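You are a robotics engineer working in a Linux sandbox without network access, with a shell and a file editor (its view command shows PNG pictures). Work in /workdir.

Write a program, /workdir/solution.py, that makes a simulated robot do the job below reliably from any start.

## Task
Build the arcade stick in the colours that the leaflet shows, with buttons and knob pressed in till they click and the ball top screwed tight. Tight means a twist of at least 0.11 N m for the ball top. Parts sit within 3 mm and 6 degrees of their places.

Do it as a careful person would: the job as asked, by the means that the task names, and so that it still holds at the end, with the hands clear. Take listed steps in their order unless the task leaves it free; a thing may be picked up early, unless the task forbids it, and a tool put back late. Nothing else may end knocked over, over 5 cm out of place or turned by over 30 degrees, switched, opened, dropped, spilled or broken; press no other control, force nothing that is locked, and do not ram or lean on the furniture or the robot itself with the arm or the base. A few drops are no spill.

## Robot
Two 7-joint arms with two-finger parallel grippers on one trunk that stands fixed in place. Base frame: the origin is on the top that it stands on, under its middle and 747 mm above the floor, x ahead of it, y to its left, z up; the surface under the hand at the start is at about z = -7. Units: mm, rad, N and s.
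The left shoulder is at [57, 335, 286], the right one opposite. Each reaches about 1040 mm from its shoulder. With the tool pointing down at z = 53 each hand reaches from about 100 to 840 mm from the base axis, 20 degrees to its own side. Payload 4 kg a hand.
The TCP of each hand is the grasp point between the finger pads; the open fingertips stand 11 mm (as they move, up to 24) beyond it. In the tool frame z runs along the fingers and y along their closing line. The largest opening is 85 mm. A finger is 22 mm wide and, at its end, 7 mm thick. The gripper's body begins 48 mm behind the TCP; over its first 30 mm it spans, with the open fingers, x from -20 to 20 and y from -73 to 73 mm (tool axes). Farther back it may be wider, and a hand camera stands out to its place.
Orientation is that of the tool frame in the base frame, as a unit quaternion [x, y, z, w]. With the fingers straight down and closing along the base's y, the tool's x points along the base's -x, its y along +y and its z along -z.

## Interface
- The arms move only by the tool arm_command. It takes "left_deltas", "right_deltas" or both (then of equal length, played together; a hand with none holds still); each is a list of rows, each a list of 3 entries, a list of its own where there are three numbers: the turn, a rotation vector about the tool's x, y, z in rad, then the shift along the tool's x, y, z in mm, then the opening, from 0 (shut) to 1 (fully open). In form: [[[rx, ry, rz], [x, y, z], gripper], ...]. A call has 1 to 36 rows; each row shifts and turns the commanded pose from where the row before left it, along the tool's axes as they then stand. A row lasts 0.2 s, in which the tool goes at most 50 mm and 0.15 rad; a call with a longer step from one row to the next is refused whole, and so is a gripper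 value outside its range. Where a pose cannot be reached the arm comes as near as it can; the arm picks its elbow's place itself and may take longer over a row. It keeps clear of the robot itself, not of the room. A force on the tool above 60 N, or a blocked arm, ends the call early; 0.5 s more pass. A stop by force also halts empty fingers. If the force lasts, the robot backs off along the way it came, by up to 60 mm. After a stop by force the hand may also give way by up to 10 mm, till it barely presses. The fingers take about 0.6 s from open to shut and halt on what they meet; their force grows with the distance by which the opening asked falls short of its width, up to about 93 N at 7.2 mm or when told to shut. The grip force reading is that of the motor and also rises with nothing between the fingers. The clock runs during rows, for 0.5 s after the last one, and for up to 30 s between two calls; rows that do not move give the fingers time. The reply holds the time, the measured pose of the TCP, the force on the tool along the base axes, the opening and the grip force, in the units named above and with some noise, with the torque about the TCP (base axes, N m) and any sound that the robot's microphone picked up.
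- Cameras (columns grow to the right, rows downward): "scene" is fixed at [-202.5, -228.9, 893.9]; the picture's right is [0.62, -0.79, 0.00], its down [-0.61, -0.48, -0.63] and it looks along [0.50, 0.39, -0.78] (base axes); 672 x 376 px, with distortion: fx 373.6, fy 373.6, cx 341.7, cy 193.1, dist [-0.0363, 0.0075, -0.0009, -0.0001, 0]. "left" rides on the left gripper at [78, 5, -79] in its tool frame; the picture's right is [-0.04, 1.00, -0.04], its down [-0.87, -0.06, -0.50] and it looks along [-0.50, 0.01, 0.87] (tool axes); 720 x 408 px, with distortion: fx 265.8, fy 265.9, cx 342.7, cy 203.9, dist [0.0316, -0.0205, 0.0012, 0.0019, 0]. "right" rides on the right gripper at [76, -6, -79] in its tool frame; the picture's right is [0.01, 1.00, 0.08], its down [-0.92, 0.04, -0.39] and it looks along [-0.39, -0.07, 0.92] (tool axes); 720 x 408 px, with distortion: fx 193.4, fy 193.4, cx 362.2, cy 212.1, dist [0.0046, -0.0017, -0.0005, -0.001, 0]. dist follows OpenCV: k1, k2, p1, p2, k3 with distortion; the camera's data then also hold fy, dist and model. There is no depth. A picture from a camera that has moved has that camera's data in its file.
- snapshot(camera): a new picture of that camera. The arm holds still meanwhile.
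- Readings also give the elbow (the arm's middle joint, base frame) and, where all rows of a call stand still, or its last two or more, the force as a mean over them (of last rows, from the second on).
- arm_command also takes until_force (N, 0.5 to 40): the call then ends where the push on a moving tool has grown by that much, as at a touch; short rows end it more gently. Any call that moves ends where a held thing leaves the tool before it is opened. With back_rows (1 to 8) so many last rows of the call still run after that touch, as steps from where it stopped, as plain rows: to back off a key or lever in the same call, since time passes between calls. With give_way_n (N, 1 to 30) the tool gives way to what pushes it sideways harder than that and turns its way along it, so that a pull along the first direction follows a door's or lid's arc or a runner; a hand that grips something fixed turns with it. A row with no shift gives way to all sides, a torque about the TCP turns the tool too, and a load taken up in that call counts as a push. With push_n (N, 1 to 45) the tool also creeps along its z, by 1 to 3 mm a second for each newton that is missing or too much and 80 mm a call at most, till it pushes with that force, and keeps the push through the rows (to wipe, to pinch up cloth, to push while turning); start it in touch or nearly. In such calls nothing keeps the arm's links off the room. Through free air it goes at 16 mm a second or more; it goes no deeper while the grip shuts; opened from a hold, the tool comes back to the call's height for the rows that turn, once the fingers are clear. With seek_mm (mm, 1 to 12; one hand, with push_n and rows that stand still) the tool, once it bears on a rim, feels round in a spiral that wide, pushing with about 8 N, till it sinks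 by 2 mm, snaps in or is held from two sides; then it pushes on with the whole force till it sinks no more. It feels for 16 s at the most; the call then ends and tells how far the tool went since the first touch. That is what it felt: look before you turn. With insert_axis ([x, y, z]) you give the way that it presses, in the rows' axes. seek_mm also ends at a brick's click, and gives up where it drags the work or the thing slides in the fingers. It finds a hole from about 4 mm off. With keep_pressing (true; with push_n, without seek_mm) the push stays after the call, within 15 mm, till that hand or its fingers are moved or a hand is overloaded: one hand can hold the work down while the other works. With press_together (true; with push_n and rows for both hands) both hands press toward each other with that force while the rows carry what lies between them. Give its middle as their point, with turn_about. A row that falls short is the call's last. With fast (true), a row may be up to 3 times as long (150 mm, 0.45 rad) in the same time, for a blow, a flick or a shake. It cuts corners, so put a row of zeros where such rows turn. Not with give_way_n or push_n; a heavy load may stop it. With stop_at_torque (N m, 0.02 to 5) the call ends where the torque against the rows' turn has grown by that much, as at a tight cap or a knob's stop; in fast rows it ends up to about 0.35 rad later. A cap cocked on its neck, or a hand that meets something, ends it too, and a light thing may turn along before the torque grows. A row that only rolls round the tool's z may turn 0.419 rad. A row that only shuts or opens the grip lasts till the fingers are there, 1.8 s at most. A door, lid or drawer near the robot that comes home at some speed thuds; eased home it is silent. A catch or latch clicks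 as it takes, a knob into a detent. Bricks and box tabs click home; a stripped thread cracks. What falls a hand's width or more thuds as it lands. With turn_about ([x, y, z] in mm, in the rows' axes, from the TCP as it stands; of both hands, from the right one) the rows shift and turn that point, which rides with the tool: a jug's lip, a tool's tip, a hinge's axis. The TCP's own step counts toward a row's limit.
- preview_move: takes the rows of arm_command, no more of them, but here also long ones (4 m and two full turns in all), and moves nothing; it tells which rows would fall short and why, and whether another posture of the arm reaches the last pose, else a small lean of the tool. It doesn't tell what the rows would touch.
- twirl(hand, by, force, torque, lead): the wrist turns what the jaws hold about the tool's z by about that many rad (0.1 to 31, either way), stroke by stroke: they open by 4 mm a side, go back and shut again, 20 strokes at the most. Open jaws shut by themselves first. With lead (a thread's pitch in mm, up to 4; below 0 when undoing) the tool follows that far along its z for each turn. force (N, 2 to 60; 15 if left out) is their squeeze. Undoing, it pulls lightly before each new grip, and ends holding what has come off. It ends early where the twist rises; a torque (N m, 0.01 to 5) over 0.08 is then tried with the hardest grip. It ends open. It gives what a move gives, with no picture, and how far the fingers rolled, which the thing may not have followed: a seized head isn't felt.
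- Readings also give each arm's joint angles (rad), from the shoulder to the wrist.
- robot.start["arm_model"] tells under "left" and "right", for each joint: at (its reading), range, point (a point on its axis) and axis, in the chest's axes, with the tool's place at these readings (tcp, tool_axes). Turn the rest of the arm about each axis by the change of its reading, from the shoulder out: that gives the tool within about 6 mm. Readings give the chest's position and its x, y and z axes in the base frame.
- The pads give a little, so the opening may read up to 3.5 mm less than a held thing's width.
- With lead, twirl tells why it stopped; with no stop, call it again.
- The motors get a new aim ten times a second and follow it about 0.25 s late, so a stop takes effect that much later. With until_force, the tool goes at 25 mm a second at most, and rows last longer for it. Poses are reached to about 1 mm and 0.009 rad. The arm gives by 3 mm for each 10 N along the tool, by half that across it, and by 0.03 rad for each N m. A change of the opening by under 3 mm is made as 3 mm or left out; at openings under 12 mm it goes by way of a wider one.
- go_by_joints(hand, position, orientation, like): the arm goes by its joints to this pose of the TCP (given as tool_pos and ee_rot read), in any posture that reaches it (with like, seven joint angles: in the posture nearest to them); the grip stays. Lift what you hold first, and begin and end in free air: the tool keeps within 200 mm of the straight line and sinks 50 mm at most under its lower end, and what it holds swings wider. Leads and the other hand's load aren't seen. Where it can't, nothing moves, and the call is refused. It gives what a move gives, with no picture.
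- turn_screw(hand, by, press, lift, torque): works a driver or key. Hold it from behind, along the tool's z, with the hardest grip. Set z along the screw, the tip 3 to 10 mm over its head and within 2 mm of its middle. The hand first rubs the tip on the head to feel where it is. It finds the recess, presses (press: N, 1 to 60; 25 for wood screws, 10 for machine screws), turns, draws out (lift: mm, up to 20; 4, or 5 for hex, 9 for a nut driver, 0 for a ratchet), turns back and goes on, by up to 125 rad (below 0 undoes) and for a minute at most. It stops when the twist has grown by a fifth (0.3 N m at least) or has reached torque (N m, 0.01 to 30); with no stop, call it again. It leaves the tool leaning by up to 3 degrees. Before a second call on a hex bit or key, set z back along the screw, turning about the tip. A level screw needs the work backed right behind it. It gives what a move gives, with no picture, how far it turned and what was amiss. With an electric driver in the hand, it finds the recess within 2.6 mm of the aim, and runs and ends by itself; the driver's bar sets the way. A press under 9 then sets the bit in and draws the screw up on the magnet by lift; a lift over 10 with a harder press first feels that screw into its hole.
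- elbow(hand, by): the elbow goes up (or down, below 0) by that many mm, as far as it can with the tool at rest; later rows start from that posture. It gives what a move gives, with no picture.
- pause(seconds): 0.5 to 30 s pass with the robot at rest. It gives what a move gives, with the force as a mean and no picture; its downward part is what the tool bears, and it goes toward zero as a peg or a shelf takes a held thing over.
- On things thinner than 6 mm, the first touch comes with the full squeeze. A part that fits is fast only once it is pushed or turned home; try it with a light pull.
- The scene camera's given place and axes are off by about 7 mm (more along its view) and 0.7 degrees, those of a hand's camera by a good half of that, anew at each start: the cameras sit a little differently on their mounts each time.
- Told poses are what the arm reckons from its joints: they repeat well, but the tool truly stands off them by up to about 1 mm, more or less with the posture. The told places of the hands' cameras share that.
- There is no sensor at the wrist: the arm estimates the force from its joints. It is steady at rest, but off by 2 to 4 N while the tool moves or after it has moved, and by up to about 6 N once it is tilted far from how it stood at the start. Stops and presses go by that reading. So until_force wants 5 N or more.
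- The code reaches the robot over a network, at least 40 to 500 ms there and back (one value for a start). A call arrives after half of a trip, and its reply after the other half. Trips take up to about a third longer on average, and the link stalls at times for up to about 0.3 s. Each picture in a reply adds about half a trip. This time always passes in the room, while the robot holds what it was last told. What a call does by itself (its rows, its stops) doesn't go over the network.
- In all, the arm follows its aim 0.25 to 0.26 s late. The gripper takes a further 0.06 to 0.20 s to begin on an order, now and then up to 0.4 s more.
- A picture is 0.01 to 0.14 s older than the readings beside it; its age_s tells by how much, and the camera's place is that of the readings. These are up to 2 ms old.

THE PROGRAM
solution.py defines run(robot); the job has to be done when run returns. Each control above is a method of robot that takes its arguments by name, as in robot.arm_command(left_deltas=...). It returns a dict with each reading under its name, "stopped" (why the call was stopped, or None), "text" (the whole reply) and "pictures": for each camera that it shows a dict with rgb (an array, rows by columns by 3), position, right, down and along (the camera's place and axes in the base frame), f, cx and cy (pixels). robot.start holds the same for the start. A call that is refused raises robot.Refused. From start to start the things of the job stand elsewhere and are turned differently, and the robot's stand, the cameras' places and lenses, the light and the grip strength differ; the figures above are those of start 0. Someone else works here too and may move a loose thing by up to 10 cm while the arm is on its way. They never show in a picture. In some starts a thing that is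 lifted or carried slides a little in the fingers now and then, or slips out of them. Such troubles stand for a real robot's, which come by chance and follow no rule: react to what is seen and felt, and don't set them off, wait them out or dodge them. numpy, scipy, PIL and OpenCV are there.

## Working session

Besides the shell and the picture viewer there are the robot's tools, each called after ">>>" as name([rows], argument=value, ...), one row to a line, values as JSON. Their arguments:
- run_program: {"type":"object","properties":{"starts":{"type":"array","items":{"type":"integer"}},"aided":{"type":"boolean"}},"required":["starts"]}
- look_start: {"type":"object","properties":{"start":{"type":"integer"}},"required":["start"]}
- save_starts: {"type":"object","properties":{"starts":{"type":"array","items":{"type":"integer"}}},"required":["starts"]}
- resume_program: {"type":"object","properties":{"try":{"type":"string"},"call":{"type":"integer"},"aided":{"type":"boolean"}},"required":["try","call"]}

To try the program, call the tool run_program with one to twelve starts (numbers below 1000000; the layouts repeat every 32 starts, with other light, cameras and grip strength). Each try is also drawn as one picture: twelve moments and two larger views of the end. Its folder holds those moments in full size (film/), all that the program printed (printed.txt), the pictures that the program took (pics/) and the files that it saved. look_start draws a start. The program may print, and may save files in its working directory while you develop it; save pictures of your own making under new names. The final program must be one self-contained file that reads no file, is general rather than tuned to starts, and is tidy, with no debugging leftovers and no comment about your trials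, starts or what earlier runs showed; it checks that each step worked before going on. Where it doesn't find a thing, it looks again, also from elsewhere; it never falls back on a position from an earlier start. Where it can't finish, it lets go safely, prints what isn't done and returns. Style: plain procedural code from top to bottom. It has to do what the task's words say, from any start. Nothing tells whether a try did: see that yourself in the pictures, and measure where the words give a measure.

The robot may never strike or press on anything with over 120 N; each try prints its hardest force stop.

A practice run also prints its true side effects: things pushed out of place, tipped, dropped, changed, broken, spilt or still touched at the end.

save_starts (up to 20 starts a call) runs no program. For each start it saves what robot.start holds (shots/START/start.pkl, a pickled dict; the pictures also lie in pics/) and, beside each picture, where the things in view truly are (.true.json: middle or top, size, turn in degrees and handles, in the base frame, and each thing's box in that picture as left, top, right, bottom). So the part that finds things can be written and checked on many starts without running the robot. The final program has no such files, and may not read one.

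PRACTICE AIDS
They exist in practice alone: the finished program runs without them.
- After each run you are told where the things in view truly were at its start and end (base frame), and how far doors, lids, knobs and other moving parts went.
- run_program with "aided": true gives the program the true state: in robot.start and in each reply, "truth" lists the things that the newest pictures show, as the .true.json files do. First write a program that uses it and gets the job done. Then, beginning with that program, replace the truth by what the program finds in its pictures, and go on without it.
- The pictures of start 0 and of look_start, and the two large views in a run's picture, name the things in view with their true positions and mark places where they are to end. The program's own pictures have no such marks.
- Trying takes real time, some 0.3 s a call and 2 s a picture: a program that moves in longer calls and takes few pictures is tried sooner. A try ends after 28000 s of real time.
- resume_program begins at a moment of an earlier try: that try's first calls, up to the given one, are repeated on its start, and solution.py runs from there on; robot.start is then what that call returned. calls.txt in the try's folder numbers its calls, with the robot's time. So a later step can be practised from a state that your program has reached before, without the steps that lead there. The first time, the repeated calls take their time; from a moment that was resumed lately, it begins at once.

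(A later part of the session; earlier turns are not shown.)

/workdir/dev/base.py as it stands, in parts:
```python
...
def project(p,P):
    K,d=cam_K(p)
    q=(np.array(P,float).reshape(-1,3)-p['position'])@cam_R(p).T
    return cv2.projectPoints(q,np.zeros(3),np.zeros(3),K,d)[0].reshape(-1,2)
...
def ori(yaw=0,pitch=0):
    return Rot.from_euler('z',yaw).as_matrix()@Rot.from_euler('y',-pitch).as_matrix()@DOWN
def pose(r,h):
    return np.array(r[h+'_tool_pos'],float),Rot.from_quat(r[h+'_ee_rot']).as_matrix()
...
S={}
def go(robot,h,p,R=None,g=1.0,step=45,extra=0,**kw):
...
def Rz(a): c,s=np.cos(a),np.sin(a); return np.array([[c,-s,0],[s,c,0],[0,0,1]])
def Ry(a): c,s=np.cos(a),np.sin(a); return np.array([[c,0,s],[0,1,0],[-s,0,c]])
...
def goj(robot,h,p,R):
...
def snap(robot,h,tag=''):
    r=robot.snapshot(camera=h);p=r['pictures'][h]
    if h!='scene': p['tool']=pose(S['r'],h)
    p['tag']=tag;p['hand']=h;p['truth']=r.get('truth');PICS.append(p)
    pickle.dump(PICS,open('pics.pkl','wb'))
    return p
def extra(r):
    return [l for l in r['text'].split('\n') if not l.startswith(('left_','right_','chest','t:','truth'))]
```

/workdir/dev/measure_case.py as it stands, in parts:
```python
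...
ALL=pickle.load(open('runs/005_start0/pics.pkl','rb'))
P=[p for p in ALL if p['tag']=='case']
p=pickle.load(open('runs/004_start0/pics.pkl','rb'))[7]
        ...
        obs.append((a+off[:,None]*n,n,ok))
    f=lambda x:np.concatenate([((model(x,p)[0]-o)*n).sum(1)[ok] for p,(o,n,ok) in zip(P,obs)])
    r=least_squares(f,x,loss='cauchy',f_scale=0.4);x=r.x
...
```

```bash
cd /workdir; sed -i "s/P=\[p for p in ALL if p\['tag'\]=='case'\]/P=[p for p in ALL if p['tag'] in('case','shaft','post')]/; s/for p,(o,n,ok) in zip(P,obs)\])$/for p,(o,n,ok) in zip(P,obs)]+[np.tile(x[35:]*np.tile([.3,.3,.3,.15,.15,.15,2],2)*0.05,200)])/" dev/measure_case.py; python3 dev/measure_case.py
```

```text
6106 0.11355173966837112 [39.43  0.83 11.04 13.96  9.33] [ -2.     1.73   2.99 -14.74   3.59   1.79   0.23] [-0.1  -1.55  7.57  0.31 -2.43  1.28  0.03]
7616 0.10215344637608517 [41.85  2.21 11.91 14.75 10.79] [ -1.41   3.14  -1.21 -10.35   2.66   3.93   0.66] [-0.03 -1.81  4.13 -0.61 -1.3   3.86  0.05]
7660 0.10169514831838718 [42.9   2.28 11.95 14.81 10.9 ] [-1.35  3.4  -2.77 -9.35  2.66  4.73  0.66] [ 0.04 -1.85  2.67 -0.81 -1.3   4.51  0.05]
7656 0.10233672278169059 [42.9   2.37 11.96 14.82 10.9 ] [-1.34  3.44 -2.79 -9.19  2.68  5.04  0.72] [ 0.03 -1.88  2.66 -1.01 -1.18  4.83  0.05]
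left 300 [-0.07 -0.    0.37] 0.15816837815014345
left 259 [ 0.04  0.13 -0.42] 0.21515552670307492
left 397 [ 0.04 -0.08 -0.2 ] 0.14474592384772592
left 337 [ 0.09  0.17 -0.3 ] 0.20346608813637496
left 429 [-0.17 -0.17 -0.06] 0.1508402794778607
left 345 [ 0.28  0.16 -0.34] 0.18924114848037177
left 383 [ 0.08 -0.22  0.25] 0.16569582121887605
left 327 [ 0.1   0.34 -0.41] 0.29752699803640115
left 83 [0.44 0.38 0.03] 0.20285613167107497
left 220 [0.07 0.11 0.1 ] 0.1964675856189638
left 43 [ 0.72  0.1  -0.7 ] 0.1387035080567477
left 280 [0.42 0.34 0.49] 0.31460592620214645
right 395 [-0.16 -0.18 -0.1 ] 0.16086003240587854
right 385 [-0.02 -0.14 -0.02] 0.15602289370032185
right 363 [-0.09 -0.17 -0.15] 0.21453474271176287
right 310 [-0.21 -0.18 -0.04] 0.1525591101922832
-92.51183931051862 34.89584000978685
[[-62.49  66.83]
 [-27.51  66.74]
 [  7.44  66.74]
 [ 42.35  66.79]
 [ 77.21  66.77]
 [111.97  66.8 ]
 [ -4.54   0.93]
 [ 32.36  14.87]
 [ 69.34  14.87]
 [106.21   8.89]
 [ -4.51 -37.96]
 [ 32.4  -24.  ]
 [ 69.29 -24.02]
 [106.27 -30.02]
 [-92.2  -19.07]]
```

```bash
cd /workdir; cat > dev/measure_parts.py <<'E'
exec(open('/workdir/dev/base.py').read())
from scipy.optimize import least_squares
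from scipy.ndimage import map_coordinates
P=pickle.load(open('dev/cal0.pkl','rb'))
cs=lambda x,y:np.r_[[345,179]+Rz(np.radians(-92.512))[:2,:2]@[x,y],43]
M={'shaft':(cs(-92.2,-19.07),[(11,0),(4.5,0),(4.5,30),(3,30),(3,40),(2,41)]),'post':(cs(-107.2,66.8),[(3,0),(3,13),(2,14)]),
'red':([326,455,-7],[(14.5,0),(16.5,20),(16.5,22.5),(12.5,23),(12.5,27)]),'knob':([412,396,-7],[(11,0),(11,17),(10,18)]),'sleeve':([460,348,-7],[(6.8,0),(6.8,29),(4.8,29)]),
'orange':([252,-75,-7],[(11.5,0),(13.5,18),(13.5,20),(9.5,21),(9.5,24)]),'washer':([422,-87,13],[(19,0),(19,2),(7.3,2),(6,5)]),'ball':([319,-37,-7],[(17.5*np.sin(a),16.5+17.5*np.cos(a)) for a in np.linspace(.3,2.8,9)])}
ims=[]
for p in P:
    if p['tag'] in M:
        c0,prof=M[p['tag']];c=np.array(c0,float)+[0,0,max(z for r,z in prof)/2];d=c-p['position'];D=np.linalg.norm(d);d/=D
        r=np.cross(d,[0,0,1]);r/=np.linalg.norm(r);u=np.cross(r,d)
        a,b=np.meshgrid(np.linspace(-22,22,341),np.linspace(22,-22,341))
        uv=project(p,c+a[...,None]*r+b[...,None]*u).reshape(341,341,2).astype(np.float32)
        im=cv2.remap(p['rgb'],uv[...,0],uv[...,1],cv2.INTER_CUBIC)
        for rr,z in prof:
            A=np.linspace(0,6.283,int(12+rr*3));Q=np.c_[rr*np.cos(A),rr*np.sin(A),A*0+z]+c0-p['position']
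            for q in Q: cv2.circle(im,(round(170+q@r/(q@d)*D*170/22),round(170-q@u/(q@d)*D*170/22)),1,(0,255,0),-1)
        ims.append(im)
cv2.imwrite('dev/a.png',np.vstack([np.hstack(ims[i:i+4]) for i in range(0,len(ims),4)])[:,:,::-1])
E
python3 dev/measure_parts.py
```

```text
(no output)
```

View /workdir/dev/a.png

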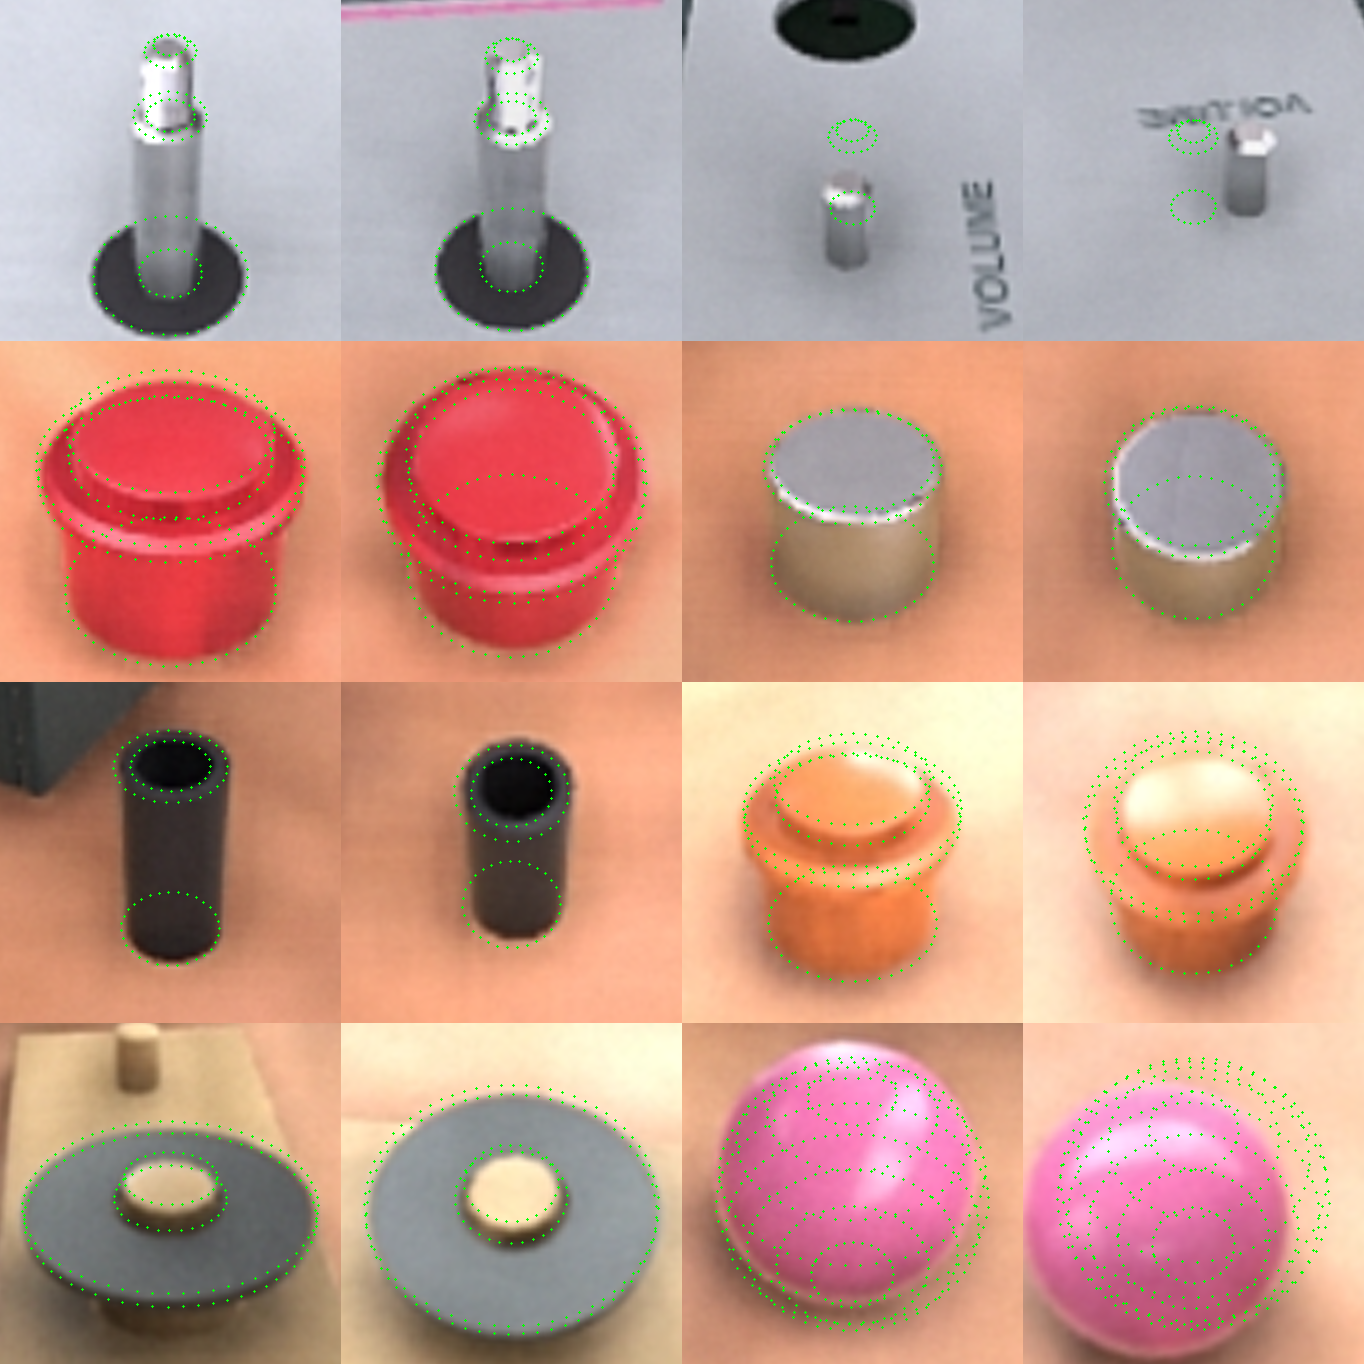

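```bash
cd /workdir; cat dev/measure_parts.py - > /tmp/t.py <<'E'
def tri(tag,px):
    A=0;b=0
    for p,(x,y) in zip([p for p in P if p['tag']==tag],px):
        c0,prof=M[tag];c=np.array(c0,float)+[0,0,max(z for r,z in prof)/2];d=c-p['position'];d/=np.linalg.norm(d)
        r=np.cross(d,[0,0,1]);r/=np.linalg.norm(r);u=np.cross(r,d)
        v=c+(x-170)*22/170*r-(y-170)*22/170*u-p['position'];v/=np.linalg.norm(v)
        N=np.eye(3)-np.outer(v,v);A=A+N;b=b+N@p['position']
    X=np.linalg.solve(A,b);print(tag,X,(X-[345,179,43])@Rz(np.radians(-92.512)))
tri('post',[(164,253),(222,200)]);tri('post',[(165,183),(227,131)]);tri('ball',[(165,148),(132,198)]);tri('shaft',[(166,46),(170,49)])
E
python3 /tmp/t.py
cat dev/base.py - > solution.py <<'E'
def grip(robot,h,w,n=1):
    S['r']=robot.arm_command(**{h+'_deltas':[[[0,0,0],[0,0,0],w/85]]*n})
    r=S['r'];print('grip',w,r[h+'_width'],r[h+'_finger_force'],r[h+'_force'],r['t'],extra(r))
def cs(x,y): return np.r_[[345,179]+Rz(np.radians(-92.512))[:2,:2]@[x,y],0]
def g2(robot,h,c,z,w,**k):
    r=go(robot,h,np.r_[c[:2],z+23.5],S['R'],w/85,**k)
    if extra(r): print('   ',extra(r))
    return r
def move(robot,h,src,zt,w,dst,zi,yaw,yaw2):
    S['R']=ori(yaw)
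    goj(robot,h,np.r_[src,130],S['R'])
    grip(robot,h,w+16)
    g2(robot,h,src,zt+20,w+16);g2(robot,h,src,zt,w+16,step=10)
    grip(robot,h,w-4,2)
    snap(robot,h,'g')
    g2(robot,h,src,120,w-4)
    S['R']=ori(yaw2)
    goj(robot,h,np.r_[dst[:2],145],S['R'])
    g2(robot,h,dst,zi+16,w-4,extra=1)
    snap(robot,h,'h')
    g2(robot,h,dst,zi,w-4,step=2,until_force=6)
def press(robot,h,dst,w,z):
    grip(robot,h,w+8)
    g2(robot,h,dst,z+22,w+8)
    snap(robot,h,'r')
    grip(robot,h,0)
    g2(robot,h,dst,z-15,0,step=2,until_force=8)
    for i in range(7):
        r=robot.arm_command(**{h+'_deltas':[[[0,0,0],[0,0,2],0],[[0,0,0],[0,0,0],0],[[0,0,0],[0,0,0],0]]});S['r']=r
        print('  p',r[h+'_tool_pos'],r[h+'_force'],extra(r))
    g2(robot,h,dst,100,0)
    snap(robot,h,'p')
def run(robot):
    S['r']=robot.start
    d=cs(111.97,66.8)
    move(robot,'right',[252,-75],-7+15,27,d,43+8,2.6,-2.3);press(robot,'right',d,27,43+7)
    goj(robot,'right',[330,-400,320],ori(np.pi))
    d=cs(-115.9,66.8)
    move(robot,'left',[412,396],-7+6,22,d,43+9,-2.9,3.0);press(robot,'left',d,22,43+19)
    d=cs(-4.54,.93)
    move(robot,'left',[326,455],-7+17,33,d,43+9,-2.7,2.7);press(robot,'left',d,33,43+8)
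    d=cs(-92.2,-19.07)
    move(robot,'left',[460,348],-7+17,13.5,d,43+41+17-13,1.8,3.0)
    g2(robot,'left',d,43+19,9.5,step=2,until_force=6);grip(robot,'left',25);g2(robot,'left',d,100,25);snap(robot,'left','s')
    goj(robot,'left',[300,550,250],ori(-2.5))
    move(robot,'right',[422,-87],13-3,38,d,43+30,-2.6,-2.1)
    g2(robot,'right',d,43+1,34,step=2,until_force=6);grip(robot,'right',48);g2(robot,'right',d,100,48);snap(robot,'right','s')
    move(robot,'right',[317.8,-32],-7+10,35,d,43+41+10-8,-2.6,-2.1)
    snap(robot,'right','b')
    for i in range(3):
        r=robot.twirl(hand='right',by=20,force=20,torque=0.16,lead=1.0);S['r']=r
        print(r['t'],r['right_tool_pos'],r['right_force'],r['right_wrist_torque'],r['right_width'],r['stopped'],extra(r))
        snap(robot,'right','t')
        if r['stopped']: break
    S['R']=None;g2(robot,'right',d,150,50);snap(robot,'right','e')
E
```

```text
post [417.24 290.56  42.87] [-114.62   67.28   -0.13]
post [417.14 290.65  55.69] [-114.7    67.18   12.69]
ball [316.52 -31.71   7.56] [211.76 -19.21 -35.44]
shaft [330.32 272.03  84.02] [-92.3  -18.74  41.02]
```

```bash
cd /workdir; sed -i 's/cs(-115.9,66.8)/cs(-114.3,66.8)/; s/317.8,-32/316.5,-31.7/' solution.py; cat >> solution.py <<'E'
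_run=run
def run(robot):
    import contextlib,traceback
    with open('log.txt','w') as f, contextlib.redirect_stdout(f):
        try: _run(robot)
        except Exception: traceback.print_exc(file=f)
E
```

```text
(no output)
```

>>> run_program(starts=[0], aided=true)

```text
start 0: the program ran to its end; ended at 312 s after 125 calls; force stops 0; side effects: none; picture: runs/006_start0/film.png
truly, at the start (base frame, mm): arcade stick case middle [345.0, 179.0, 38.0], turned -92.0 degrees; shaft sleeve middle [460.0, 348.0, 7.0], turned 178.0 degrees; dust washer middle [422.0, -87.0, 14.0], turned 97.0 degrees; large red button middle [326.0, 455.0, 7.0], turned -59.0 degrees; large yellow button middle [247.0, 486.0, 7.0], turned -147.0 degrees; large blue button middle [469.0, 414.0, 7.0], turned 171.0 degrees; large blue button middle [566.0, 557.0, 7.0], turned 108.0 degrees; large green button middle [486.0, 573.0, 7.0], turned 93.0 degrees; large yellow button middle [184.0, 390.0, 7.0], turned -71.0 degrees; large red button middle [141.0, 279.0, 7.0], turned -173.0 degrees; small orange button middle [252.0, -75.0, 5.0], turned -45.0 degrees; small black button middle [191.0, 211.0, 5.0], turned -130.0 degrees; small black button middle [187.0, 131.0, 5.0], turned 173.0 degrees; small black button middle [176.0, -203.0, 5.0], turned -54.0 degrees; small orange button middle [488.0, 36.0, 5.0], turned 177.0 degrees; volume knob middle [412.0, 396.0, 2.0], turned -134.0 degrees
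truly, at the end (base frame, mm): arcade stick case middle [344.0, 179.0, 38.0], turned -92.0 degrees; shaft sleeve middle [330.0, 272.0, 57.0], turned -115.0 degrees; dust washer middle [329.0, 272.0, 44.0], turned 125.0 degrees; large red button middle [347.0, 183.0, 37.0], turned -108.0 degrees; large yellow button middle [247.0, 486.0, 7.0], turned -147.0 degrees; large green button middle [91.0, 475.0, 7.0], turned -17.0 degrees; large blue button middle [469.0, 414.0, 7.0], turned 171.0 degrees; large blue button middle [566.0, 557.0, 7.0], turned 108.0 degrees; large green button middle [486.0, 573.0, 7.0], turned 93.0 degrees; large yellow button middle [184.0, 390.0, 7.0], turned -71.0 degrees; large red button middle [141.0, 279.0, 7.0], turned -173.0 degrees; small orange button middle [406.0, 61.0, 49.0], turned 39.0 degrees; small black button middle [191.0, 211.0, 5.0], turned -130.0 degrees; small black button middle [95.0, 36.0, 5.0], turned -67.0 degrees; small black button middle [187.0, 131.0, 5.0], turned 173.0 degrees; small black button middle [176.0, -203.0, 5.0], turned -54.0 degrees
```

```bash
cd /workdir; sed 's/aerr \[[^]]*\]//' runs/006_start0/log.txt | grep -v '^J' | cut -c1-420
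```

```text
grip 43 43.2 0.1 [1.0, 0.6, -0.8] 13.0 ["right joints allow a turn about the tool's z of: [2.618, -5.934]"]
right -> [252.  -75.   51.5] got [251.2 -75.2  51.1]  F [0.2, -0.1, -1.2] w 43.2 None t 14.2
    ["right joints allow a turn about the tool's z of: [2.793, -5.76]"]
right -> [252.  -75.   31.5] got [251.9 -74.   31.5]  F [1.3, 0.6, -0.7] w 43.2 None t 15.2
    ["right joints allow a turn about the tool's z of: [2.793, -5.76]"]
grip 23 26.8 35.2 [1.3, 0.5, -0.5] 16.7 ["right joints allow a turn about the tool's z of: [2.793, -5.76]"]
right -> [252.  -75.  143.5] got [251.8 -74.9 143.7]  F [0.3, 0.3, -1.0] w 26.8 None t 18.5
    ["right joints allow a turn about the tool's z of: [2.618, -5.934]"]
right -> [406.8  64.2  90.5] got [406.8  64.2  91.1]  F [1.5, 0.1, -0.9] w 26.8 None t 24.8
    ["right joints allow a turn about the tool's z of: [3.84, -3.84]"]
right -> [406.8  64.2  74.5] got [406.6  64.1  80.9]  F [1.0, -0.2, 0.5] w 26.8 stopped in row 9 (right hand): the force on the tool changed by as much as was asked; the commanded pose now lies on the row's line, as far along as the tool got t 27.4
    ["right joints allow a turn about the tool's z of: [3.84, -3.84]", "stopped in row 9 (right hand): the force on the tool changed by as much as was asked; the commanded pose now lies on the row's line, as far along as the tool got"]
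grip 35 35.6 0.1 [1.4, 0.0, 0.2] 28.7 ["right joints allow a turn about the tool's z of: [3.84, -3.84]"]
right -> [406.8  64.2  95.5] got [407.1  64.8  96.2]  F [1.3, 0.2, 0.2] w 35.6 None t 29.6
    ["right joints allow a turn about the tool's z of: [3.84, -3.84]"]
grip 0 0.0 73.8 [1.2, 0.1, 0.1] 31.1 ["right joints allow a turn about the tool's z of: [3.84, -3.84]"]
right -> [406.8  64.2  58.5] got [407.6  65.   87.4]  F [0.6, 0.0, 0.0] w 0.0 stopped in row 8 (right hand): the force on the tool changed by as much as was asked; the commanded pose now lies on the row's line, as far along as the tool got t 33.4
    ["right joints allow a turn about the tool's z of: [3.84, -3.84]", "stopped in row 8 (right hand): the force on the tool changed by as much as was asked; the commanded pose now lies on the row's line, as far along as the tool got"]
  p [407.4, 64.6, 87.2] [0.8, 0.5, 3.5] ["right joints allow a turn about the tool's z of: [3.84, -3.84]"]
  p [407.9, 64.6, 87.2] [-0.1, -1.5, 7.3] ["right joints allow a turn about the tool's z of: [3.84, -3.84]"]
  p [407.7, 64.7, 87.1] [0.0, -2.5, 10.7] ["right joints allow a turn about the tool's z of: [3.84, -3.84]"]
  p [408.0, 64.6, 87.1] [-0.8, -2.4, 14.1] ["right joints allow a turn about the tool's z of: [3.84, -3.84]"]
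  p [408.2, 65.1, 86.9] [-1.3, -4.5, 17.8] ["right joints allow a turn about the tool's z of: [3.84, -3.84]"]
  p [408.5, 65.1, 86.9] [-1.8, -5.6, 21.3] ["right joints allow a turn about the tool's z of: [3.84, -3.84]"]
  p [409.3, 64.7, 87.0] [-2.2, -6.6, 24.7] ["right joints allow a turn about the tool's z of: [3.84, -3.84]"]
right -> [406.8  64.2 123.5] got [404.3  63.9 108.7]  F [0.8, -0.8, -0.5] w 0.0 None t 43.6
    ["right joints allow a turn about the tool's z of: [3.84, -3.84]"]
grip 38 38.4 0.3 [0.5, 0.5, -0.8] 56.5 ["left joints allow a turn about the tool's z of: [4.363, -4.189]"]
left -> [412.  396.   42.5] got [412.  396.5  42.8]  F [-1.1, 0.5, -0.2] w 38.4 None t 57.5
    ["left joints allow a turn about the tool's z of: [4.363, -4.189]"]
left -> [412.  396.   22.5] got [412.2 395.3  22.2]  F [0.0, 2.3, 0.4] w 38.4 None t 58.9
    ["left joints allow a turn about the tool's z of: [4.363, -4.189]"]
grip 18 22.0 35.1 [0.0, 2.3, 0.6] 60.3 ["left joints allow a turn about the tool's z of: [4.363, -4.189]"]
left -> [412.  396.  143.5] got [412.4 396.8 143.9]  F [0.0, -0.7, 0.0] w 22.0 None t 62.1
    ["left joints allow a turn about the tool's z of: [4.538, -4.363]"]
left -> [416.7 290.3  91.5] got [416.5 290.5  92.1]  F [0.1, 1.6, 2.9] w 22.0 None t 65.0
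    ["left joints allow a turn about the tool's z of: [4.189, -4.363]"]
left -> [416.7 290.3  75.5] got [417.2 291.1  75.7]  F [-1.2, 0.5, 0.0] w 22.0 None t 67.8
    ["left joints allow a turn about the tool's z of: [4.189, -4.189]"]
grip 30 29.6 0.0 [-1.4, 0.6, 0.1] 69.0 ["left joints allow a turn about the tool's z of: [4.189, -4.189]"]
left -> [416.7 290.3 107.5] got [416.2 289.7 107.8]  F [-0.9, 1.2, 0.1] w 30.0 None t 69.9
    ["left joints allow a turn about the tool's z of: [4.189, -4.363]"]
grip 0 0.0 73.7 [-0.8, 1.3, 0.1] 71.4 ["left joints allow a turn about the tool's z of: [4.189, -4.363]"]
left -> [416.7 290.3  70.5] got [416.7 289.7  87. ]  F [-2.6, 0.4, -0.1] w 0.0 stopped in row 14 (left hand): the force on the tool changed by as much as was asked; the commanded pose now lies on the row's line, as far along as the tool got t 74.9
    ["left joints allow a turn about the tool's z of: [4.189, -4.363]", 'heard: snap', "stopped in row 14 (left hand): the force on the tool changed by as much as was asked; the commanded pose now lies on the row's line, as far along as the tool got"]
  p [416.7, 289.6, 87.0] [-3.6, 0.4, 4.0] ["left joints allow a turn about the tool's z of: [4.189, -4.189]"]
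  p [416.7, 289.6, 87.0] [-4.8, 0.7, 8.9] ["left joints allow a turn about the tool's z of: [4.189, -4.189]"]
  p [416.7, 289.6, 86.9] [-6.0, 0.9, 13.6] ["left joints allow a turn about the tool's z of: [4.189, -4.189]"]
  p [416.7, 289.6, 86.9] [-6.9, 1.0, 18.3] ["left joints allow a turn about the tool's z of: [4.189, -4.189]"]
  p [416.7, 289.6, 86.9] [-8.1, 1.2, 23.1] ["left joints allow a turn about the tool's z of: [4.189, -4.189]"]
  p [416.7, 289.6, 86.9] [-9.1, 1.4, 27.7] ["left joints allow a turn about the tool's z of: [4.189, -4.189]"]
  p [416.7, 289.6, 86.9] [-10.1, 1.4, 32.4] ["left joints allow a turn about the tool's z of: [4.189, -4.189]"]
left -> [416.7 290.3 123.5] got [416.  290.9 109.3]  F [-0.8, 2.1, -1.9] w 0.0 None t 84.8
    ["left joints allow a turn about the tool's z of: [4.189, -4.363]"]
grip 49 49.2 0.1 [-0.7, 1.2, -0.6] 88.8 ["left joints allow a turn about the tool's z of: [4.712, -4.712]"]
left -> [326.  455.   53.5] got [325.5 454.5  53.2]  F [-0.4, 0.6, -1.7] w 49.2 None t 89.9
    ["left joints allow a turn about the tool's z of: [4.363, -4.363]"]
left -> [326.  455.   33.5] got [326.4 454.9  33.6]  F [-0.9, -0.2, 0.4] w 49.2 None t 91.0
    ["left joints allow a turn about the tool's z of: [4.363, -4.363]"]
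grip 29 32.8 34.7 [-1.2, -0.1, 0.4] 92.3 ["left joints allow a turn about the tool's z of: [4.363, -4.363]"]
left -> [326.  455.  143.5] got [325.8 455.1 144.2]  F [0.5, -0.6, 0.7] w 32.8 None t 94.0
    ["left joints allow a turn about the tool's z of: [4.712, -4.712]"]
left -> [346.1 183.5  91.5] got [346.3 183.3  91.7]  F [0.9, 0.5, -2.4] w 32.8 None t 98.5
    ["left joints allow a turn about the tool's z of: [4.363, -4.363]"]
left -> [346.1 183.5  75.5] got [346.2 183.2  75.6]  F [-1.0, 0.0, 0.9] w 32.8 None t 101.2
    ["left joints allow a turn about the tool's z of: [4.363, -4.363]"]
grip 41 41.6 0.0 [-0.9, -0.1, 0.8] 102.3 ["left joints allow a turn about the tool's z of: [4.363, -4.363]"]
left -> [346.1 183.5  96.5] got [346.3 183.4  96.8]  F [0.2, -0.9, 1.3] w 41.6 None t 103.1
    ["left joints allow a turn about the tool's z of: [4.363, -4.363]"]
grip 0 0.0 73.8 [0.4, -0.9, 1.3] 104.7 ["left joints allow a turn about the tool's z of: [4.363, -4.363]"]
left -> [346.1 183.5  59.5] got [346.6 183.1  76.2]  F [-0.8, -1.3, 0.9] w 0.0 stopped in row 15 (left hand): the force on the tool changed by as much as was asked; the commanded pose now lies on the row's line, as far along as the tool got t 108.3
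    ["left joints allow a turn about the tool's z of: [4.363, -4.363]", "stopped in row 15 (left hand): the force on the tool changed by as much as was asked; the commanded pose now lies on the row's line, as far along as the tool got"]
  p [346.8, 183.0, 76.1] [-1.4, -1.0, 5.0] ["left joints allow a turn about the tool's z of: [4.363, -4.363]"]
  p [346.7, 182.7, 76.0] [-0.7, -0.4, 9.1] ["left joints allow a turn about the tool's z of: [4.363, -4.363]"]
  p [346.9, 182.8, 75.9] [-2.5, -0.8, 14.5] ["left joints allow a turn about the tool's z of: [4.363, -4.363]"]
  p [346.5, 182.9, 74.9] [-1.4, 0.9, 17.6] ["left joints allow a turn about the tool's z of: [4.363, -4.363]", 'heard: snap']
  p [346.6, 182.9, 74.8] [-3.0, -0.1, 22.4] ["left joints allow a turn about the tool's z of: [4.363, -4.363]"]
  p [346.6, 182.9, 74.8] [-3.9, 0.1, 27.5] ["left joints allow a turn about the tool's z of: [4.363, -4.363]"]
  p [346.6, 182.9, 74.8] [-4.8, 0.8, 32.7] ["left joints allow a turn about the tool's z of: [4.363, -4.363]"]
left -> [346.1 183.5 123.5] got [345.5 183.9 111. ]  F [-0.8, 0.4, -1.1] w 0.0 None t 118.4
    ["left joints allow a turn about the tool's z of: [4.363, -4.363]"]
grip 29.5 30.0 0.5 [1.5, -0.4, -0.7] 124.9 ["left joints allow a turn about the tool's z of: [2.793, -5.585]"]
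left -> [460.  348.   53.5] got [459.9 347.7  53.8]  F [-0.7, -0.6, 1.0] w 30.0 None t 126.0
    ["left joints allow a turn about the tool's z of: [2.793, -5.585]"]
left -> [460.  348.   33.5] got [460.6 348.6  33.5]  F [-0.7, -0.8, 1.9] w 30.0 None t 127.3
    ["left joints allow a turn about the tool's z of: [2.793, -5.585]"]
grip 9.5 13.2 31.0 [1.1, -0.4, -0.3] 129.3 ["left joints allow a turn about the tool's z of: [2.793, -5.585]"]
left -> [460.  348.  143.5] got [459.7 348.5 144.2]  F [-1.0, -2.5, 0.1] w 13.2 None t 131.0
    ["left joints allow a turn about the tool's z of: [2.793, -5.585]"]
left -> [330.  271.9 127.5] got [329.6 272.1 127.7]  F [0.4, 0.1, -0.5] w 13.2 None t 137.2
    ["left joints allow a turn about the tool's z of: [4.712, -4.712]"]
left -> [330.  271.9 111.5] got [330.  271.7 111. ]  F [2.0, -0.2, 0.0] w 13.2 None t 139.9
    ["left joints allow a turn about the tool's z of: [4.712, -4.712]"]
left -> [330.  271.9  85.5] got [330.1 272.2  85.8]  F [0.2, -1.0, -0.3] w 13.2 None t 143.2
    ["left joints allow a turn about the tool's z of: [4.538, -4.363]"]
grip 25 25.6 0.2 [0.3, -1.0, -0.3] 144.3 ["left joints allow a turn about the tool's z of: [4.538, -4.363]"]
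left -> [330.  271.9 123.5] got [330.2 271.4 123.8]  F [0.3, 0.4, -1.3] w 25.2 None t 145.2
    ["left joints allow a turn about the tool's z of: [4.712, -4.712]"]
grip 54 54.0 0.2 [1.6, -0.1, 0.3] 152.8 ["right joints allow a turn about the tool's z of: [4.014, -4.189]"]
right -> [422.  -87.   53.5] got [422.  -86.8  53.5]  F [1.0, -0.2, -0.3] w 54.0 None t 153.9
    ["right joints allow a turn about the tool's z of: [4.014, -4.189]"]
right -> [422.  -87.   33.5] got [422.3 -86.6  33.6]  F [0.1, 0.4, -1.0] w 54.0 None t 155.2
    ["right joints allow a turn about the tool's z of: [4.014, -4.189]"]
grip 34 37.6 27.4 [0.2, 0.4, -0.8] 156.5 ["right joints allow a turn about the tool's z of: [4.014, -4.189]"]
right -> [422.  -87.  143.5] got [421.4 -87.7 143.6]  F [1.4, -0.4, -1.1] w 37.6 None t 158.2
    ["right joints allow a turn about the tool's z of: [4.014, -4.189]"]
right -> [330.  271.9 112.5] got [330.4 271.3 111.7]  F [1.1, 0.0, -0.1] w 37.6 None t 162.8
    ["right joints allow a turn about the tool's z of: [3.316, -3.491]"]
right -> [330.  271.9  96.5] got [329.9 271.8  97. ]  F [1.1, -0.3, 1.0] w 37.6 None t 165.4
    ["right joints allow a turn about the tool's z of: [3.316, -3.491]"]
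right -> [330.  271.9  67.5] got [329.7 271.9  66.5]  F [1.5, -0.7, 0.3] w 37.6 None t 169.1
    ["right joints allow a turn about the tool's z of: [3.316, -3.491]"]
grip 48 47.6 0.0 [1.7, -0.5, 0.8] 170.2 ["right joints allow a turn about the tool's z of: [3.316, -3.491]"]
right -> [330.  271.9 123.5] got [329.5 272.1 123.5]  F [1.2, 0.1, -1.3] w 47.6 None t 171.2
    ["right joints allow a turn about the tool's z of: [3.316, -3.491]"]
grip 51 50.8 0.2 [1.3, 0.9, -0.7] 176.6 ["right joints allow a turn about the tool's z of: [3.84, -4.538]"]
right -> [316.5 -31.7  46.5] got [316.2 -31.7  46.9]  F [1.2, -0.6, -0.5] w 50.8 None t 177.7
    ["right joints allow a turn about the tool's z of: [3.84, -4.538]"]
right -> [316.5 -31.7  26.5] got [315.9 -32.2  26. ]  F [0.6, -0.1, 0.1] w 50.8 None t 179.0
    ["right joints allow a turn about the tool's z of: [3.84, -4.538]"]
grip 31 34.4 22.5 [1.2, -0.4, 1.0] 180.2 ["right joints allow a turn about the tool's z of: [3.84, -4.538]"]
right -> [316.5 -31.7 143.5] got [315.8 -32.4 143.7]  F [-0.2, 0.1, -1.2] w 34.4 None t 181.8
    ["right joints allow a turn about the tool's z of: [3.84, -4.538]"]
right -> [330.  271.9 125.5] got [330.1 272.1 125.2]  F [1.4, 0.3, -1.1] w 34.4 None t 186.6
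    ["right joints allow a turn about the tool's z of: [3.316, -3.491]"]
right -> [330.  271.9 109.5] got [329.9 272.9 111.6]  F [0.9, 0.9, 0.1] w 34.4 stopped in row 8 (right hand): the force on the tool changed by as much as was asked; the commanded pose now lies on the row's line, as far along as the tool got t 189.4
    ["right joints allow a turn about the tool's z of: [3.316, -3.491]", "stopped in row 8 (right hand): the force on the tool changed by as much as was asked; the commanded pose now lies on the row's line, as far along as the tool got"]
254.7 [330.2, 272.9, 110.4] [0.6, -0.8, -0.7] [0.09, 0.2, -0.2] 50.0 None ['fingers rolled: 15.533', 'strokes: 6']
309.8 [329.6, 272.5, 109.6] [1.0, -0.6, -0.2] [-0.06, 0.21, -0.2] 49.2 the twist at the wrist rose to the torque asked for ['fingers rolled: 8.587', 'strokes: 5', 'stopped: the twist at the wrist rose to the torque asked for']
right -> [330.  271.9 173.5] got [329.7 271.2 173.7]  F [0.7, -0.5, -0.4] w 49.6 None t 311.1
    ["right joints allow a turn about the tool's z of: [1.571, -5.061]"]
```

```bash
cd /workdir; cat >> dev/base.py <<'E'
def crop(p,c,half=35,n=260):
    c=np.array(c,float);d=c-p['position'];d/=np.linalg.norm(d)
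    r=np.cross(d,[0,0,1]);r/=np.linalg.norm(r);u=np.cross(r,d)
    a,b=np.meshgrid(np.linspace(-half,half,n),np.linspace(half,-half,n))
    uv=project(p,c+a[...,None]*r+b[...,None]*u).reshape(n,n,2).astype(np.float32)
    return cv2.remap(p['rgb'],uv[...,0],uv[...,1],cv2.INTER_CUBIC)
def sheet(ims,k,name='/workdir/dev/a.png'):
    ims=list(ims)
    while len(ims)%k: ims.append(ims[0]*0)
    cv2.imwrite(name,np.vstack([np.hstack(ims[i:i+k]) for i in range(0,len(ims),k)])[:,:,::-1])
def label(im,t):
    im=np.ascontiguousarray(im);cv2.putText(im,str(t),(3,14),0,0.45,(0,0,0),3);cv2.putText(im,str(t),(3,14),0,0.45,(255,255,0),1);return im
E
python3 - <<'E'
exec(open('/workdir/dev/base.py').read())
P=pickle.load(open('runs/006_start0/pics.pkl','rb'))
sheet([label(crop(p,p['tool'][0]-[0,0,30 if p['tag'] in 'ghbt' else 50 if p['tag']=='r' else 70],40,200),p['tag']) for p in P],6)
E
```

```text
(no output)
```

View /workdir/dev/a.png

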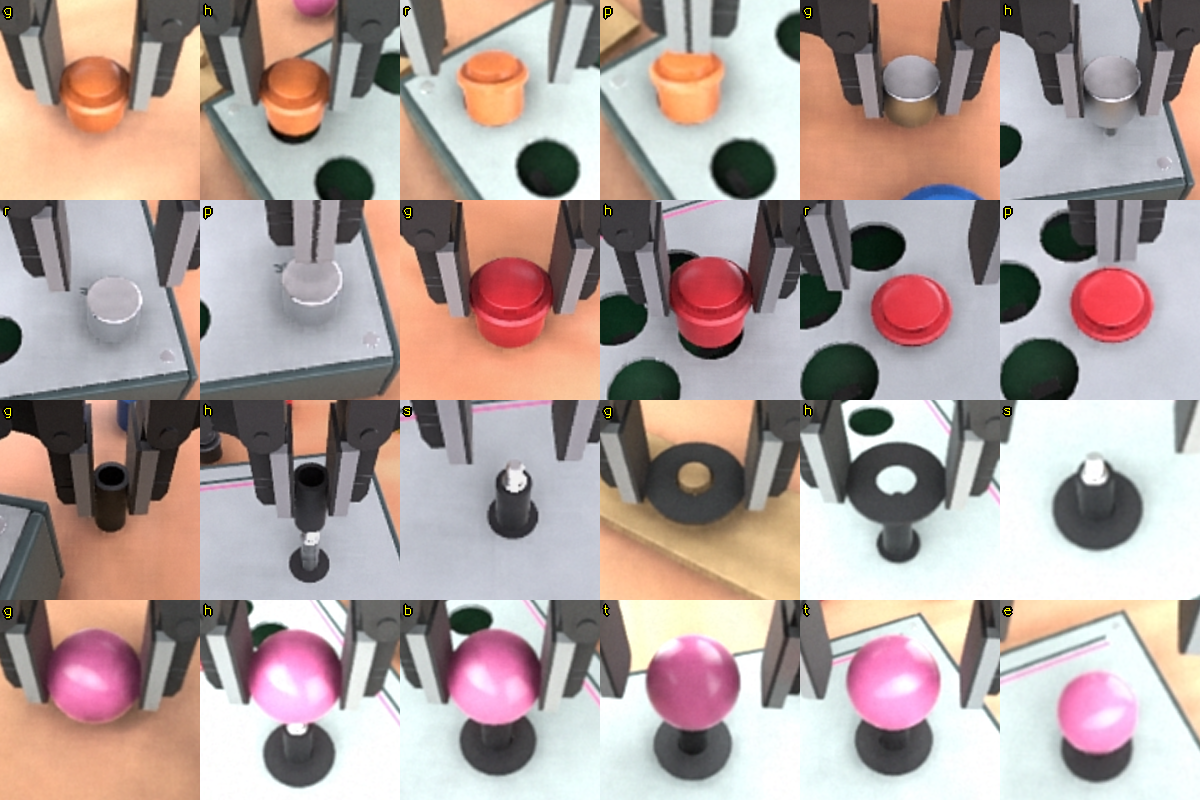

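```bash
cd /workdir; cat > dev/exp_tail.py <<'E'
_run=run
def run(robot):
    import contextlib,traceback
    with open('log.txt','w') as f, contextlib.redirect_stdout(f):
        try: _run(robot)
        except Exception: traceback.print_exc(file=f)
E
cat > dev/exp_lib.py <<'E'
def cs(x,y): return np.r_[[345,179]+Rz(np.radians(-92.512))[:2,:2]@[x,y],0]
def ex(r): return [l[:230] for l in extra(r) if 'joints allow' not in l and 'changed by as much' not in l]
def rel(robot,h,d,w,n=1,still=0,**k):
    p,R=pose(S['r'],h)
    rows=[[[0,0,0],(R.T@np.array(d,float)/n).tolist(),w/85]]*n+[[[0,0,0],[0,0,0],w/85]]*still
    S['r']=robot.arm_command(**{h+'_deltas':rows},**k);return pose(S['r'],h)[0]
def to(robot,h,p,w,step=40,**k):
    d=np.array(p,float)-pose(S['r'],h)[0]
    return rel(robot,h,d,w,int(np.linalg.norm(d)//step+1),**k)
E
cat dev/base.py dev/exp_lib.py - dev/exp_tail.py > solution.py <<'E'
def run(robot):
    S['r']=robot.start;h='right'
    d=cs(111.97,66.8)
    goj(robot,h,[252,-75,130],ori(2.6))
    to(robot,h,[252,-75,31.5],45)
    print(rel(robot,h,[0,0,0],0),S['r'][h+'_width'],S['r'][h+'_finger_force']);snap(robot,h,'g')
    to(robot,h,[252,-75,130],0)
    goj(robot,h,d+[0,0,130],ori(-2.3))
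    T=d+[0,0,85]
    print('corr',[(to(robot,h,T,0)-T).round(1).tolist() for i in range(6)])
    print('still',[(rel(robot,h,[0,0,0],0)-T).round(1).tolist() for i in range(3)])
    print('x',[(rel(robot,h,[.2,0,0],0)-T).round(1).tolist() for i in range(6)])
    print('-x',[(rel(robot,h,[-.2,0,0],0)-T).round(1).tolist() for i in range(6)])
    print('z',[(rel(robot,h,[0,0,2],0)-T).round(1).tolist() for i in range(6)])
    print('-z',[(rel(robot,h,[0,0,-2],0)-T).round(1).tolist() for i in range(6)])
    print('zz',[(rel(robot,h,[0,0,8*(-1)**i],0)-T).round(1).tolist() for i in range(6)])
    snap(robot,h,'h');R=ori(-2.3)
    for a,b in [(0,0),(.5,0),(1,0),(1.5,0),(-.5,0),(-1,0),(-1.5,0),(-2,0),(-.5,.5),(-.5,1),(-.5,-.5),(-.5,-1)]:
        to(robot,h,T+R@[a,b,0],0);p0=to(robot,h,T+R@[a,b,0],0)
        p=rel(robot,h,[0,0,-9],0,6,until_force=5)
        print(a,b,R.T@(p0-T),R.T@(p-T),bool(S['r']['stopped']),ex(S['r']))
        rel(robot,h,[0,0,T[2]-p[2]],0,2)
    snap(robot,h,'h')
    for a,b in [(1.5,0),(-3,0),(0,2.5)]:
        to(robot,h,T+R@[a,b,0],0);t=S['r']['t']
        p=rel(robot,h,[0,0,-9],0,6,until_force=5)
        p2=rel(robot,h,[0,0,0],0,2,push_n=8,seek_mm=4)
        print('seek',a,b,R.T@(p-T),R.T@(p2-T),S['r']['t']-t,S['r'][h+'_force'],ex(S['r']));snap(robot,h,'h')
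        print(R.T@(rel(robot,h,[0,0,T[2]-p2[2]],0,4)-T))
    snap(robot,h,'h')
E
```

```text
(no output)
```

>>> run_program(starts=[0], aided=true)

```text
start 0: the program ran to its end; ended at 146 s after 111 calls; force stops 0; side effects: wj small0 is still touched; picture: runs/007_start0/film.png
truly, at the start (base frame, mm): arcade stick case middle [345.0, 179.0, 38.0], turned -92.0 degrees; shaft sleeve middle [460.0, 348.0, 7.0], turned 178.0 degrees; dust washer middle [422.0, -87.0, 14.0], turned 97.0 degrees; large red button middle [326.0, 455.0, 7.0], turned -59.0 degrees; large yellow button middle [247.0, 486.0, 7.0], turned -147.0 degrees; large blue button middle [469.0, 414.0, 7.0], turned 171.0 degrees; large blue button middle [566.0, 557.0, 7.0], turned 108.0 degrees; large green button middle [486.0, 573.0, 7.0], turned 93.0 degrees; large yellow button middle [184.0, 390.0, 7.0], turned -71.0 degrees; large red button middle [141.0, 279.0, 7.0], turned -173.0 degrees; small orange button middle [252.0, -75.0, 5.0], turned -45.0 degrees; small black button middle [191.0, 211.0, 5.0], turned -130.0 degrees; small black button middle [187.0, 131.0, 5.0], turned 173.0 degrees; small black button middle [176.0, -203.0, 5.0], turned -54.0 degrees; small orange button middle [488.0, 36.0, 5.0], turned 177.0 degrees; volume knob middle [412.0, 396.0, 2.0], turned -134.0 degrees
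truly, at the end (base frame, mm): arcade stick case middle [344.0, 179.0, 38.0], turned -92.0 degrees; shaft sleeve middle [460.0, 348.0, 7.0], turned 178.0 degrees; dust washer middle [422.0, -87.0, 14.0], turned 97.0 degrees; large red button middle [326.0, 455.0, 7.0], turned -59.0 degrees; large yellow button middle [247.0, 486.0, 7.0], turned -147.0 degrees; large blue button middle [469.0, 414.0, 7.0], turned 171.0 degrees; large blue button middle [566.0, 557.0, 7.0], turned 108.0 degrees; large green button middle [486.0, 573.0, 7.0], turned 93.0 degrees; large yellow button middle [184.0, 390.0, 7.0], turned -71.0 degrees; large red button middle [141.0, 279.0, 7.0], turned -173.0 degrees; small orange button middle [408.0, 63.0, 59.0], turned 34.0 degrees; small black button middle [191.0, 211.0, 5.0], turned -130.0 degrees; small black button middle [187.0, 131.0, 5.0], turned 173.0 degrees; small black button middle [176.0, -203.0, 5.0], turned -54.0 degrees; small orange button middle [488.0, 36.0, 5.0], turned 177.0 degrees; volume knob middle [412.0, 396.0, 2.0], turned -134.0 degrees
```

```bash
cd /workdir; cat runs/007_start0/log.txt | grep -v '^J' | cut -c1-520; python3 - <<'E'
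exec(open('/workdir/dev/base.py').read())
P=pickle.load(open('runs/007_start0/pics.pkl','rb'))
sheet([label(crop(p,p['tool'][0]-[0,0,26],26,190),p['tag']) for p in P],7)
E
```

```text
[251.7 -75.5  31.5] 26.8 92.8
corr [[-0.1, 1.1, 0.3], [0.1, 0.1, 0.4], [-0.2, -0.2, -0.4], [-0.0, -0.1, -0.1], [-0.0, -0.1, -0.1], [-0.0, -0.1, -0.1]]
still [[-0.0, -0.1, -0.1], [-0.0, -0.1, -0.1], [-0.0, -0.1, -0.1]]
x [[-0.0, -0.1, -0.1], [-0.0, -0.1, -0.1], [1.1, 0.7, -0.3], [1.0, 0.6, -0.2], [1.0, 0.6, -0.3], [1.0, 0.6, -0.3]]
-x [[1.0, 0.6, -0.3], [1.0, 0.6, -0.3], [1.0, 0.6, -0.3], [1.0, 0.6, -0.3], [1.0, 0.6, -0.3], [1.0, 0.6, -0.3]]
z [[0.5, -0.0, 2.4], [0.5, -0.0, 4.2], [0.6, 0.2, 6.2], [0.3, -0.3, 8.5], [0.3, -0.0, 10.5], [0.5, -0.1, 12.3]]
-z [[0.5, -0.2, 9.9], [0.3, -0.2, 8.2], [0.2, -0.2, 5.9], [0.5, -0.0, 4.8], [0.8, 0.1, 2.0], [0.7, -0.0, 0.0]]
zz [[0.4, -0.4, 7.9], [0.1, -0.3, 0.5], [0.6, -0.2, 8.1], [-0.1, -0.3, 0.0], [0.4, -0.2, 8.2], [0.8, 0.4, -0.4]]
0 0 [-0.39  0.18  0.  ] [-0.51 -0.25  5.2 ] True []
0.5 0 [ 0.12 -0.15  0.2 ] [ 0.2  -0.21  5.  ] True []
1 0 [1.4  0.99 1.  ] [1.13 0.83 4.8 ] True []
1.5 0 [ 1.61 -0.14 -0.2 ] [ 0.55 -0.27  4.5 ] True []
-0.5 0 [-0.42 -0.6  -0.2 ] [-0.52 -0.11  5.3 ] True []
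-1 0 [-0.36 -0.39 -0.3 ] [-0.43 -0.46  5.2 ] True []
-1.5 0 [-2.17  0.29  0.  ] [-1.48  0.61  5.2 ] True []
-2 0 [-1.06 -0.57 -0.7 ] [-1.25  0.41  8.6 ] False []
-0.5 0.5 [-0.91  0.64 -0.2 ] [-1.28  0.84 10.  ] False []
-0.5 1 [-1.32  0.34  0.5 ] [-0.79  0.93  9.3 ] False []
-0.5 -0.5 [-0.54 -0.89  0.5 ] [-0.34 -0.67  4.9 ] True []
-0.5 -1 [-0.75 -0.98 -0.7 ] [-0.55 -0.75  5.  ] True []
seek 1.5 0 [ 0.98 -0.24  4.2 ] [-0.68  0.3  17.9 ] 9.199999999999989 [2.4, -0.5, 1.4] ['the right tool went since the first touch: [-0.9, -1.7, -13.8]', 'stopped in row 2 (right hand): it sank and bears again, or is held from two sides; the commanded pose is now the measured one']
[ 0.09  0.42 -0.6 ]
seek -3 0 [-2.87  0.25  4.6 ] [-0.98  0.57 17.8 ] 8.700000000000003 [1.7, -0.7, 0.8] ['the right tool went since the first touch: [1.1, 0.9, -13.3]', 'stopped in row 2 (right hand): it sank and bears again, or is held from two sides; the commanded pose is now the measured one']
[-0.7   0.59  0.2 ]
seek 0 2.5 [-0.82  2.7   4.4 ] [-0.86  1.   18.1 ] 6.300000000000011 [-0.8, 0.2, 0.5] ['the right tool went since the first touch: [-1.0, 1.1, -13.5]', 'stopped in row 2 (right hand): it sank and bears again, or is held from two sides; the commanded pose is now the measured one']
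[ 0.12  1.2  -0.5 ]
```

View /workdir/dev/a.png

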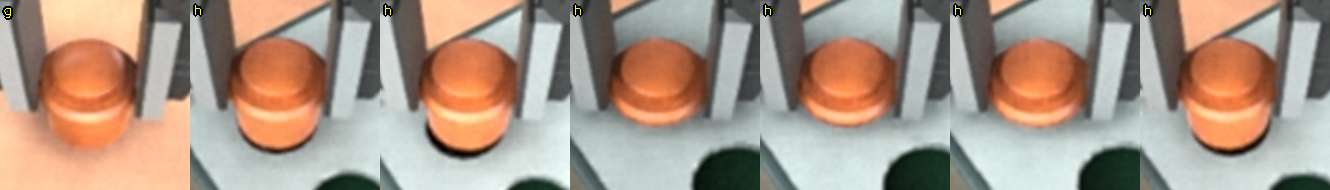

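```bash
cd /workdir; cat dev/base.py dev/exp_lib.py - dev/exp_tail.py > solution.py <<'E'
def hp(heading,pitch=0): return Rz(heading)@np.diag([1.,-1,-1])@Ry(pitch)
def run(robot):
    S['r']=robot.start
    goj(robot,'right',[330,-200,330],hp(1.57,1.75))
    for hd in [0,-1.57]:
        goj(robot,'left',[330,0,260],hp(hd))
        for w in [45,0]:
            rel(robot,'left',[0,0,0],w)
            p=snap(robot,'right','hand');p['other']=pose(S['r'],'left')
    goj(robot,'left',[330,450,300],hp(0))
    goj(robot,'right',[180,-150,150],hp(-0.6,-0.75));snap(robot,'right','mast')
    goj(robot,'right',[180,0,150],hp(0,-0.75));snap(robot,'right','mast')
    goj(robot,'right',[220,0,350],hp(0,-1.0));snap(robot,'right','mast')
    snap(robot,'scene')
E
```

```text
(no output)
```

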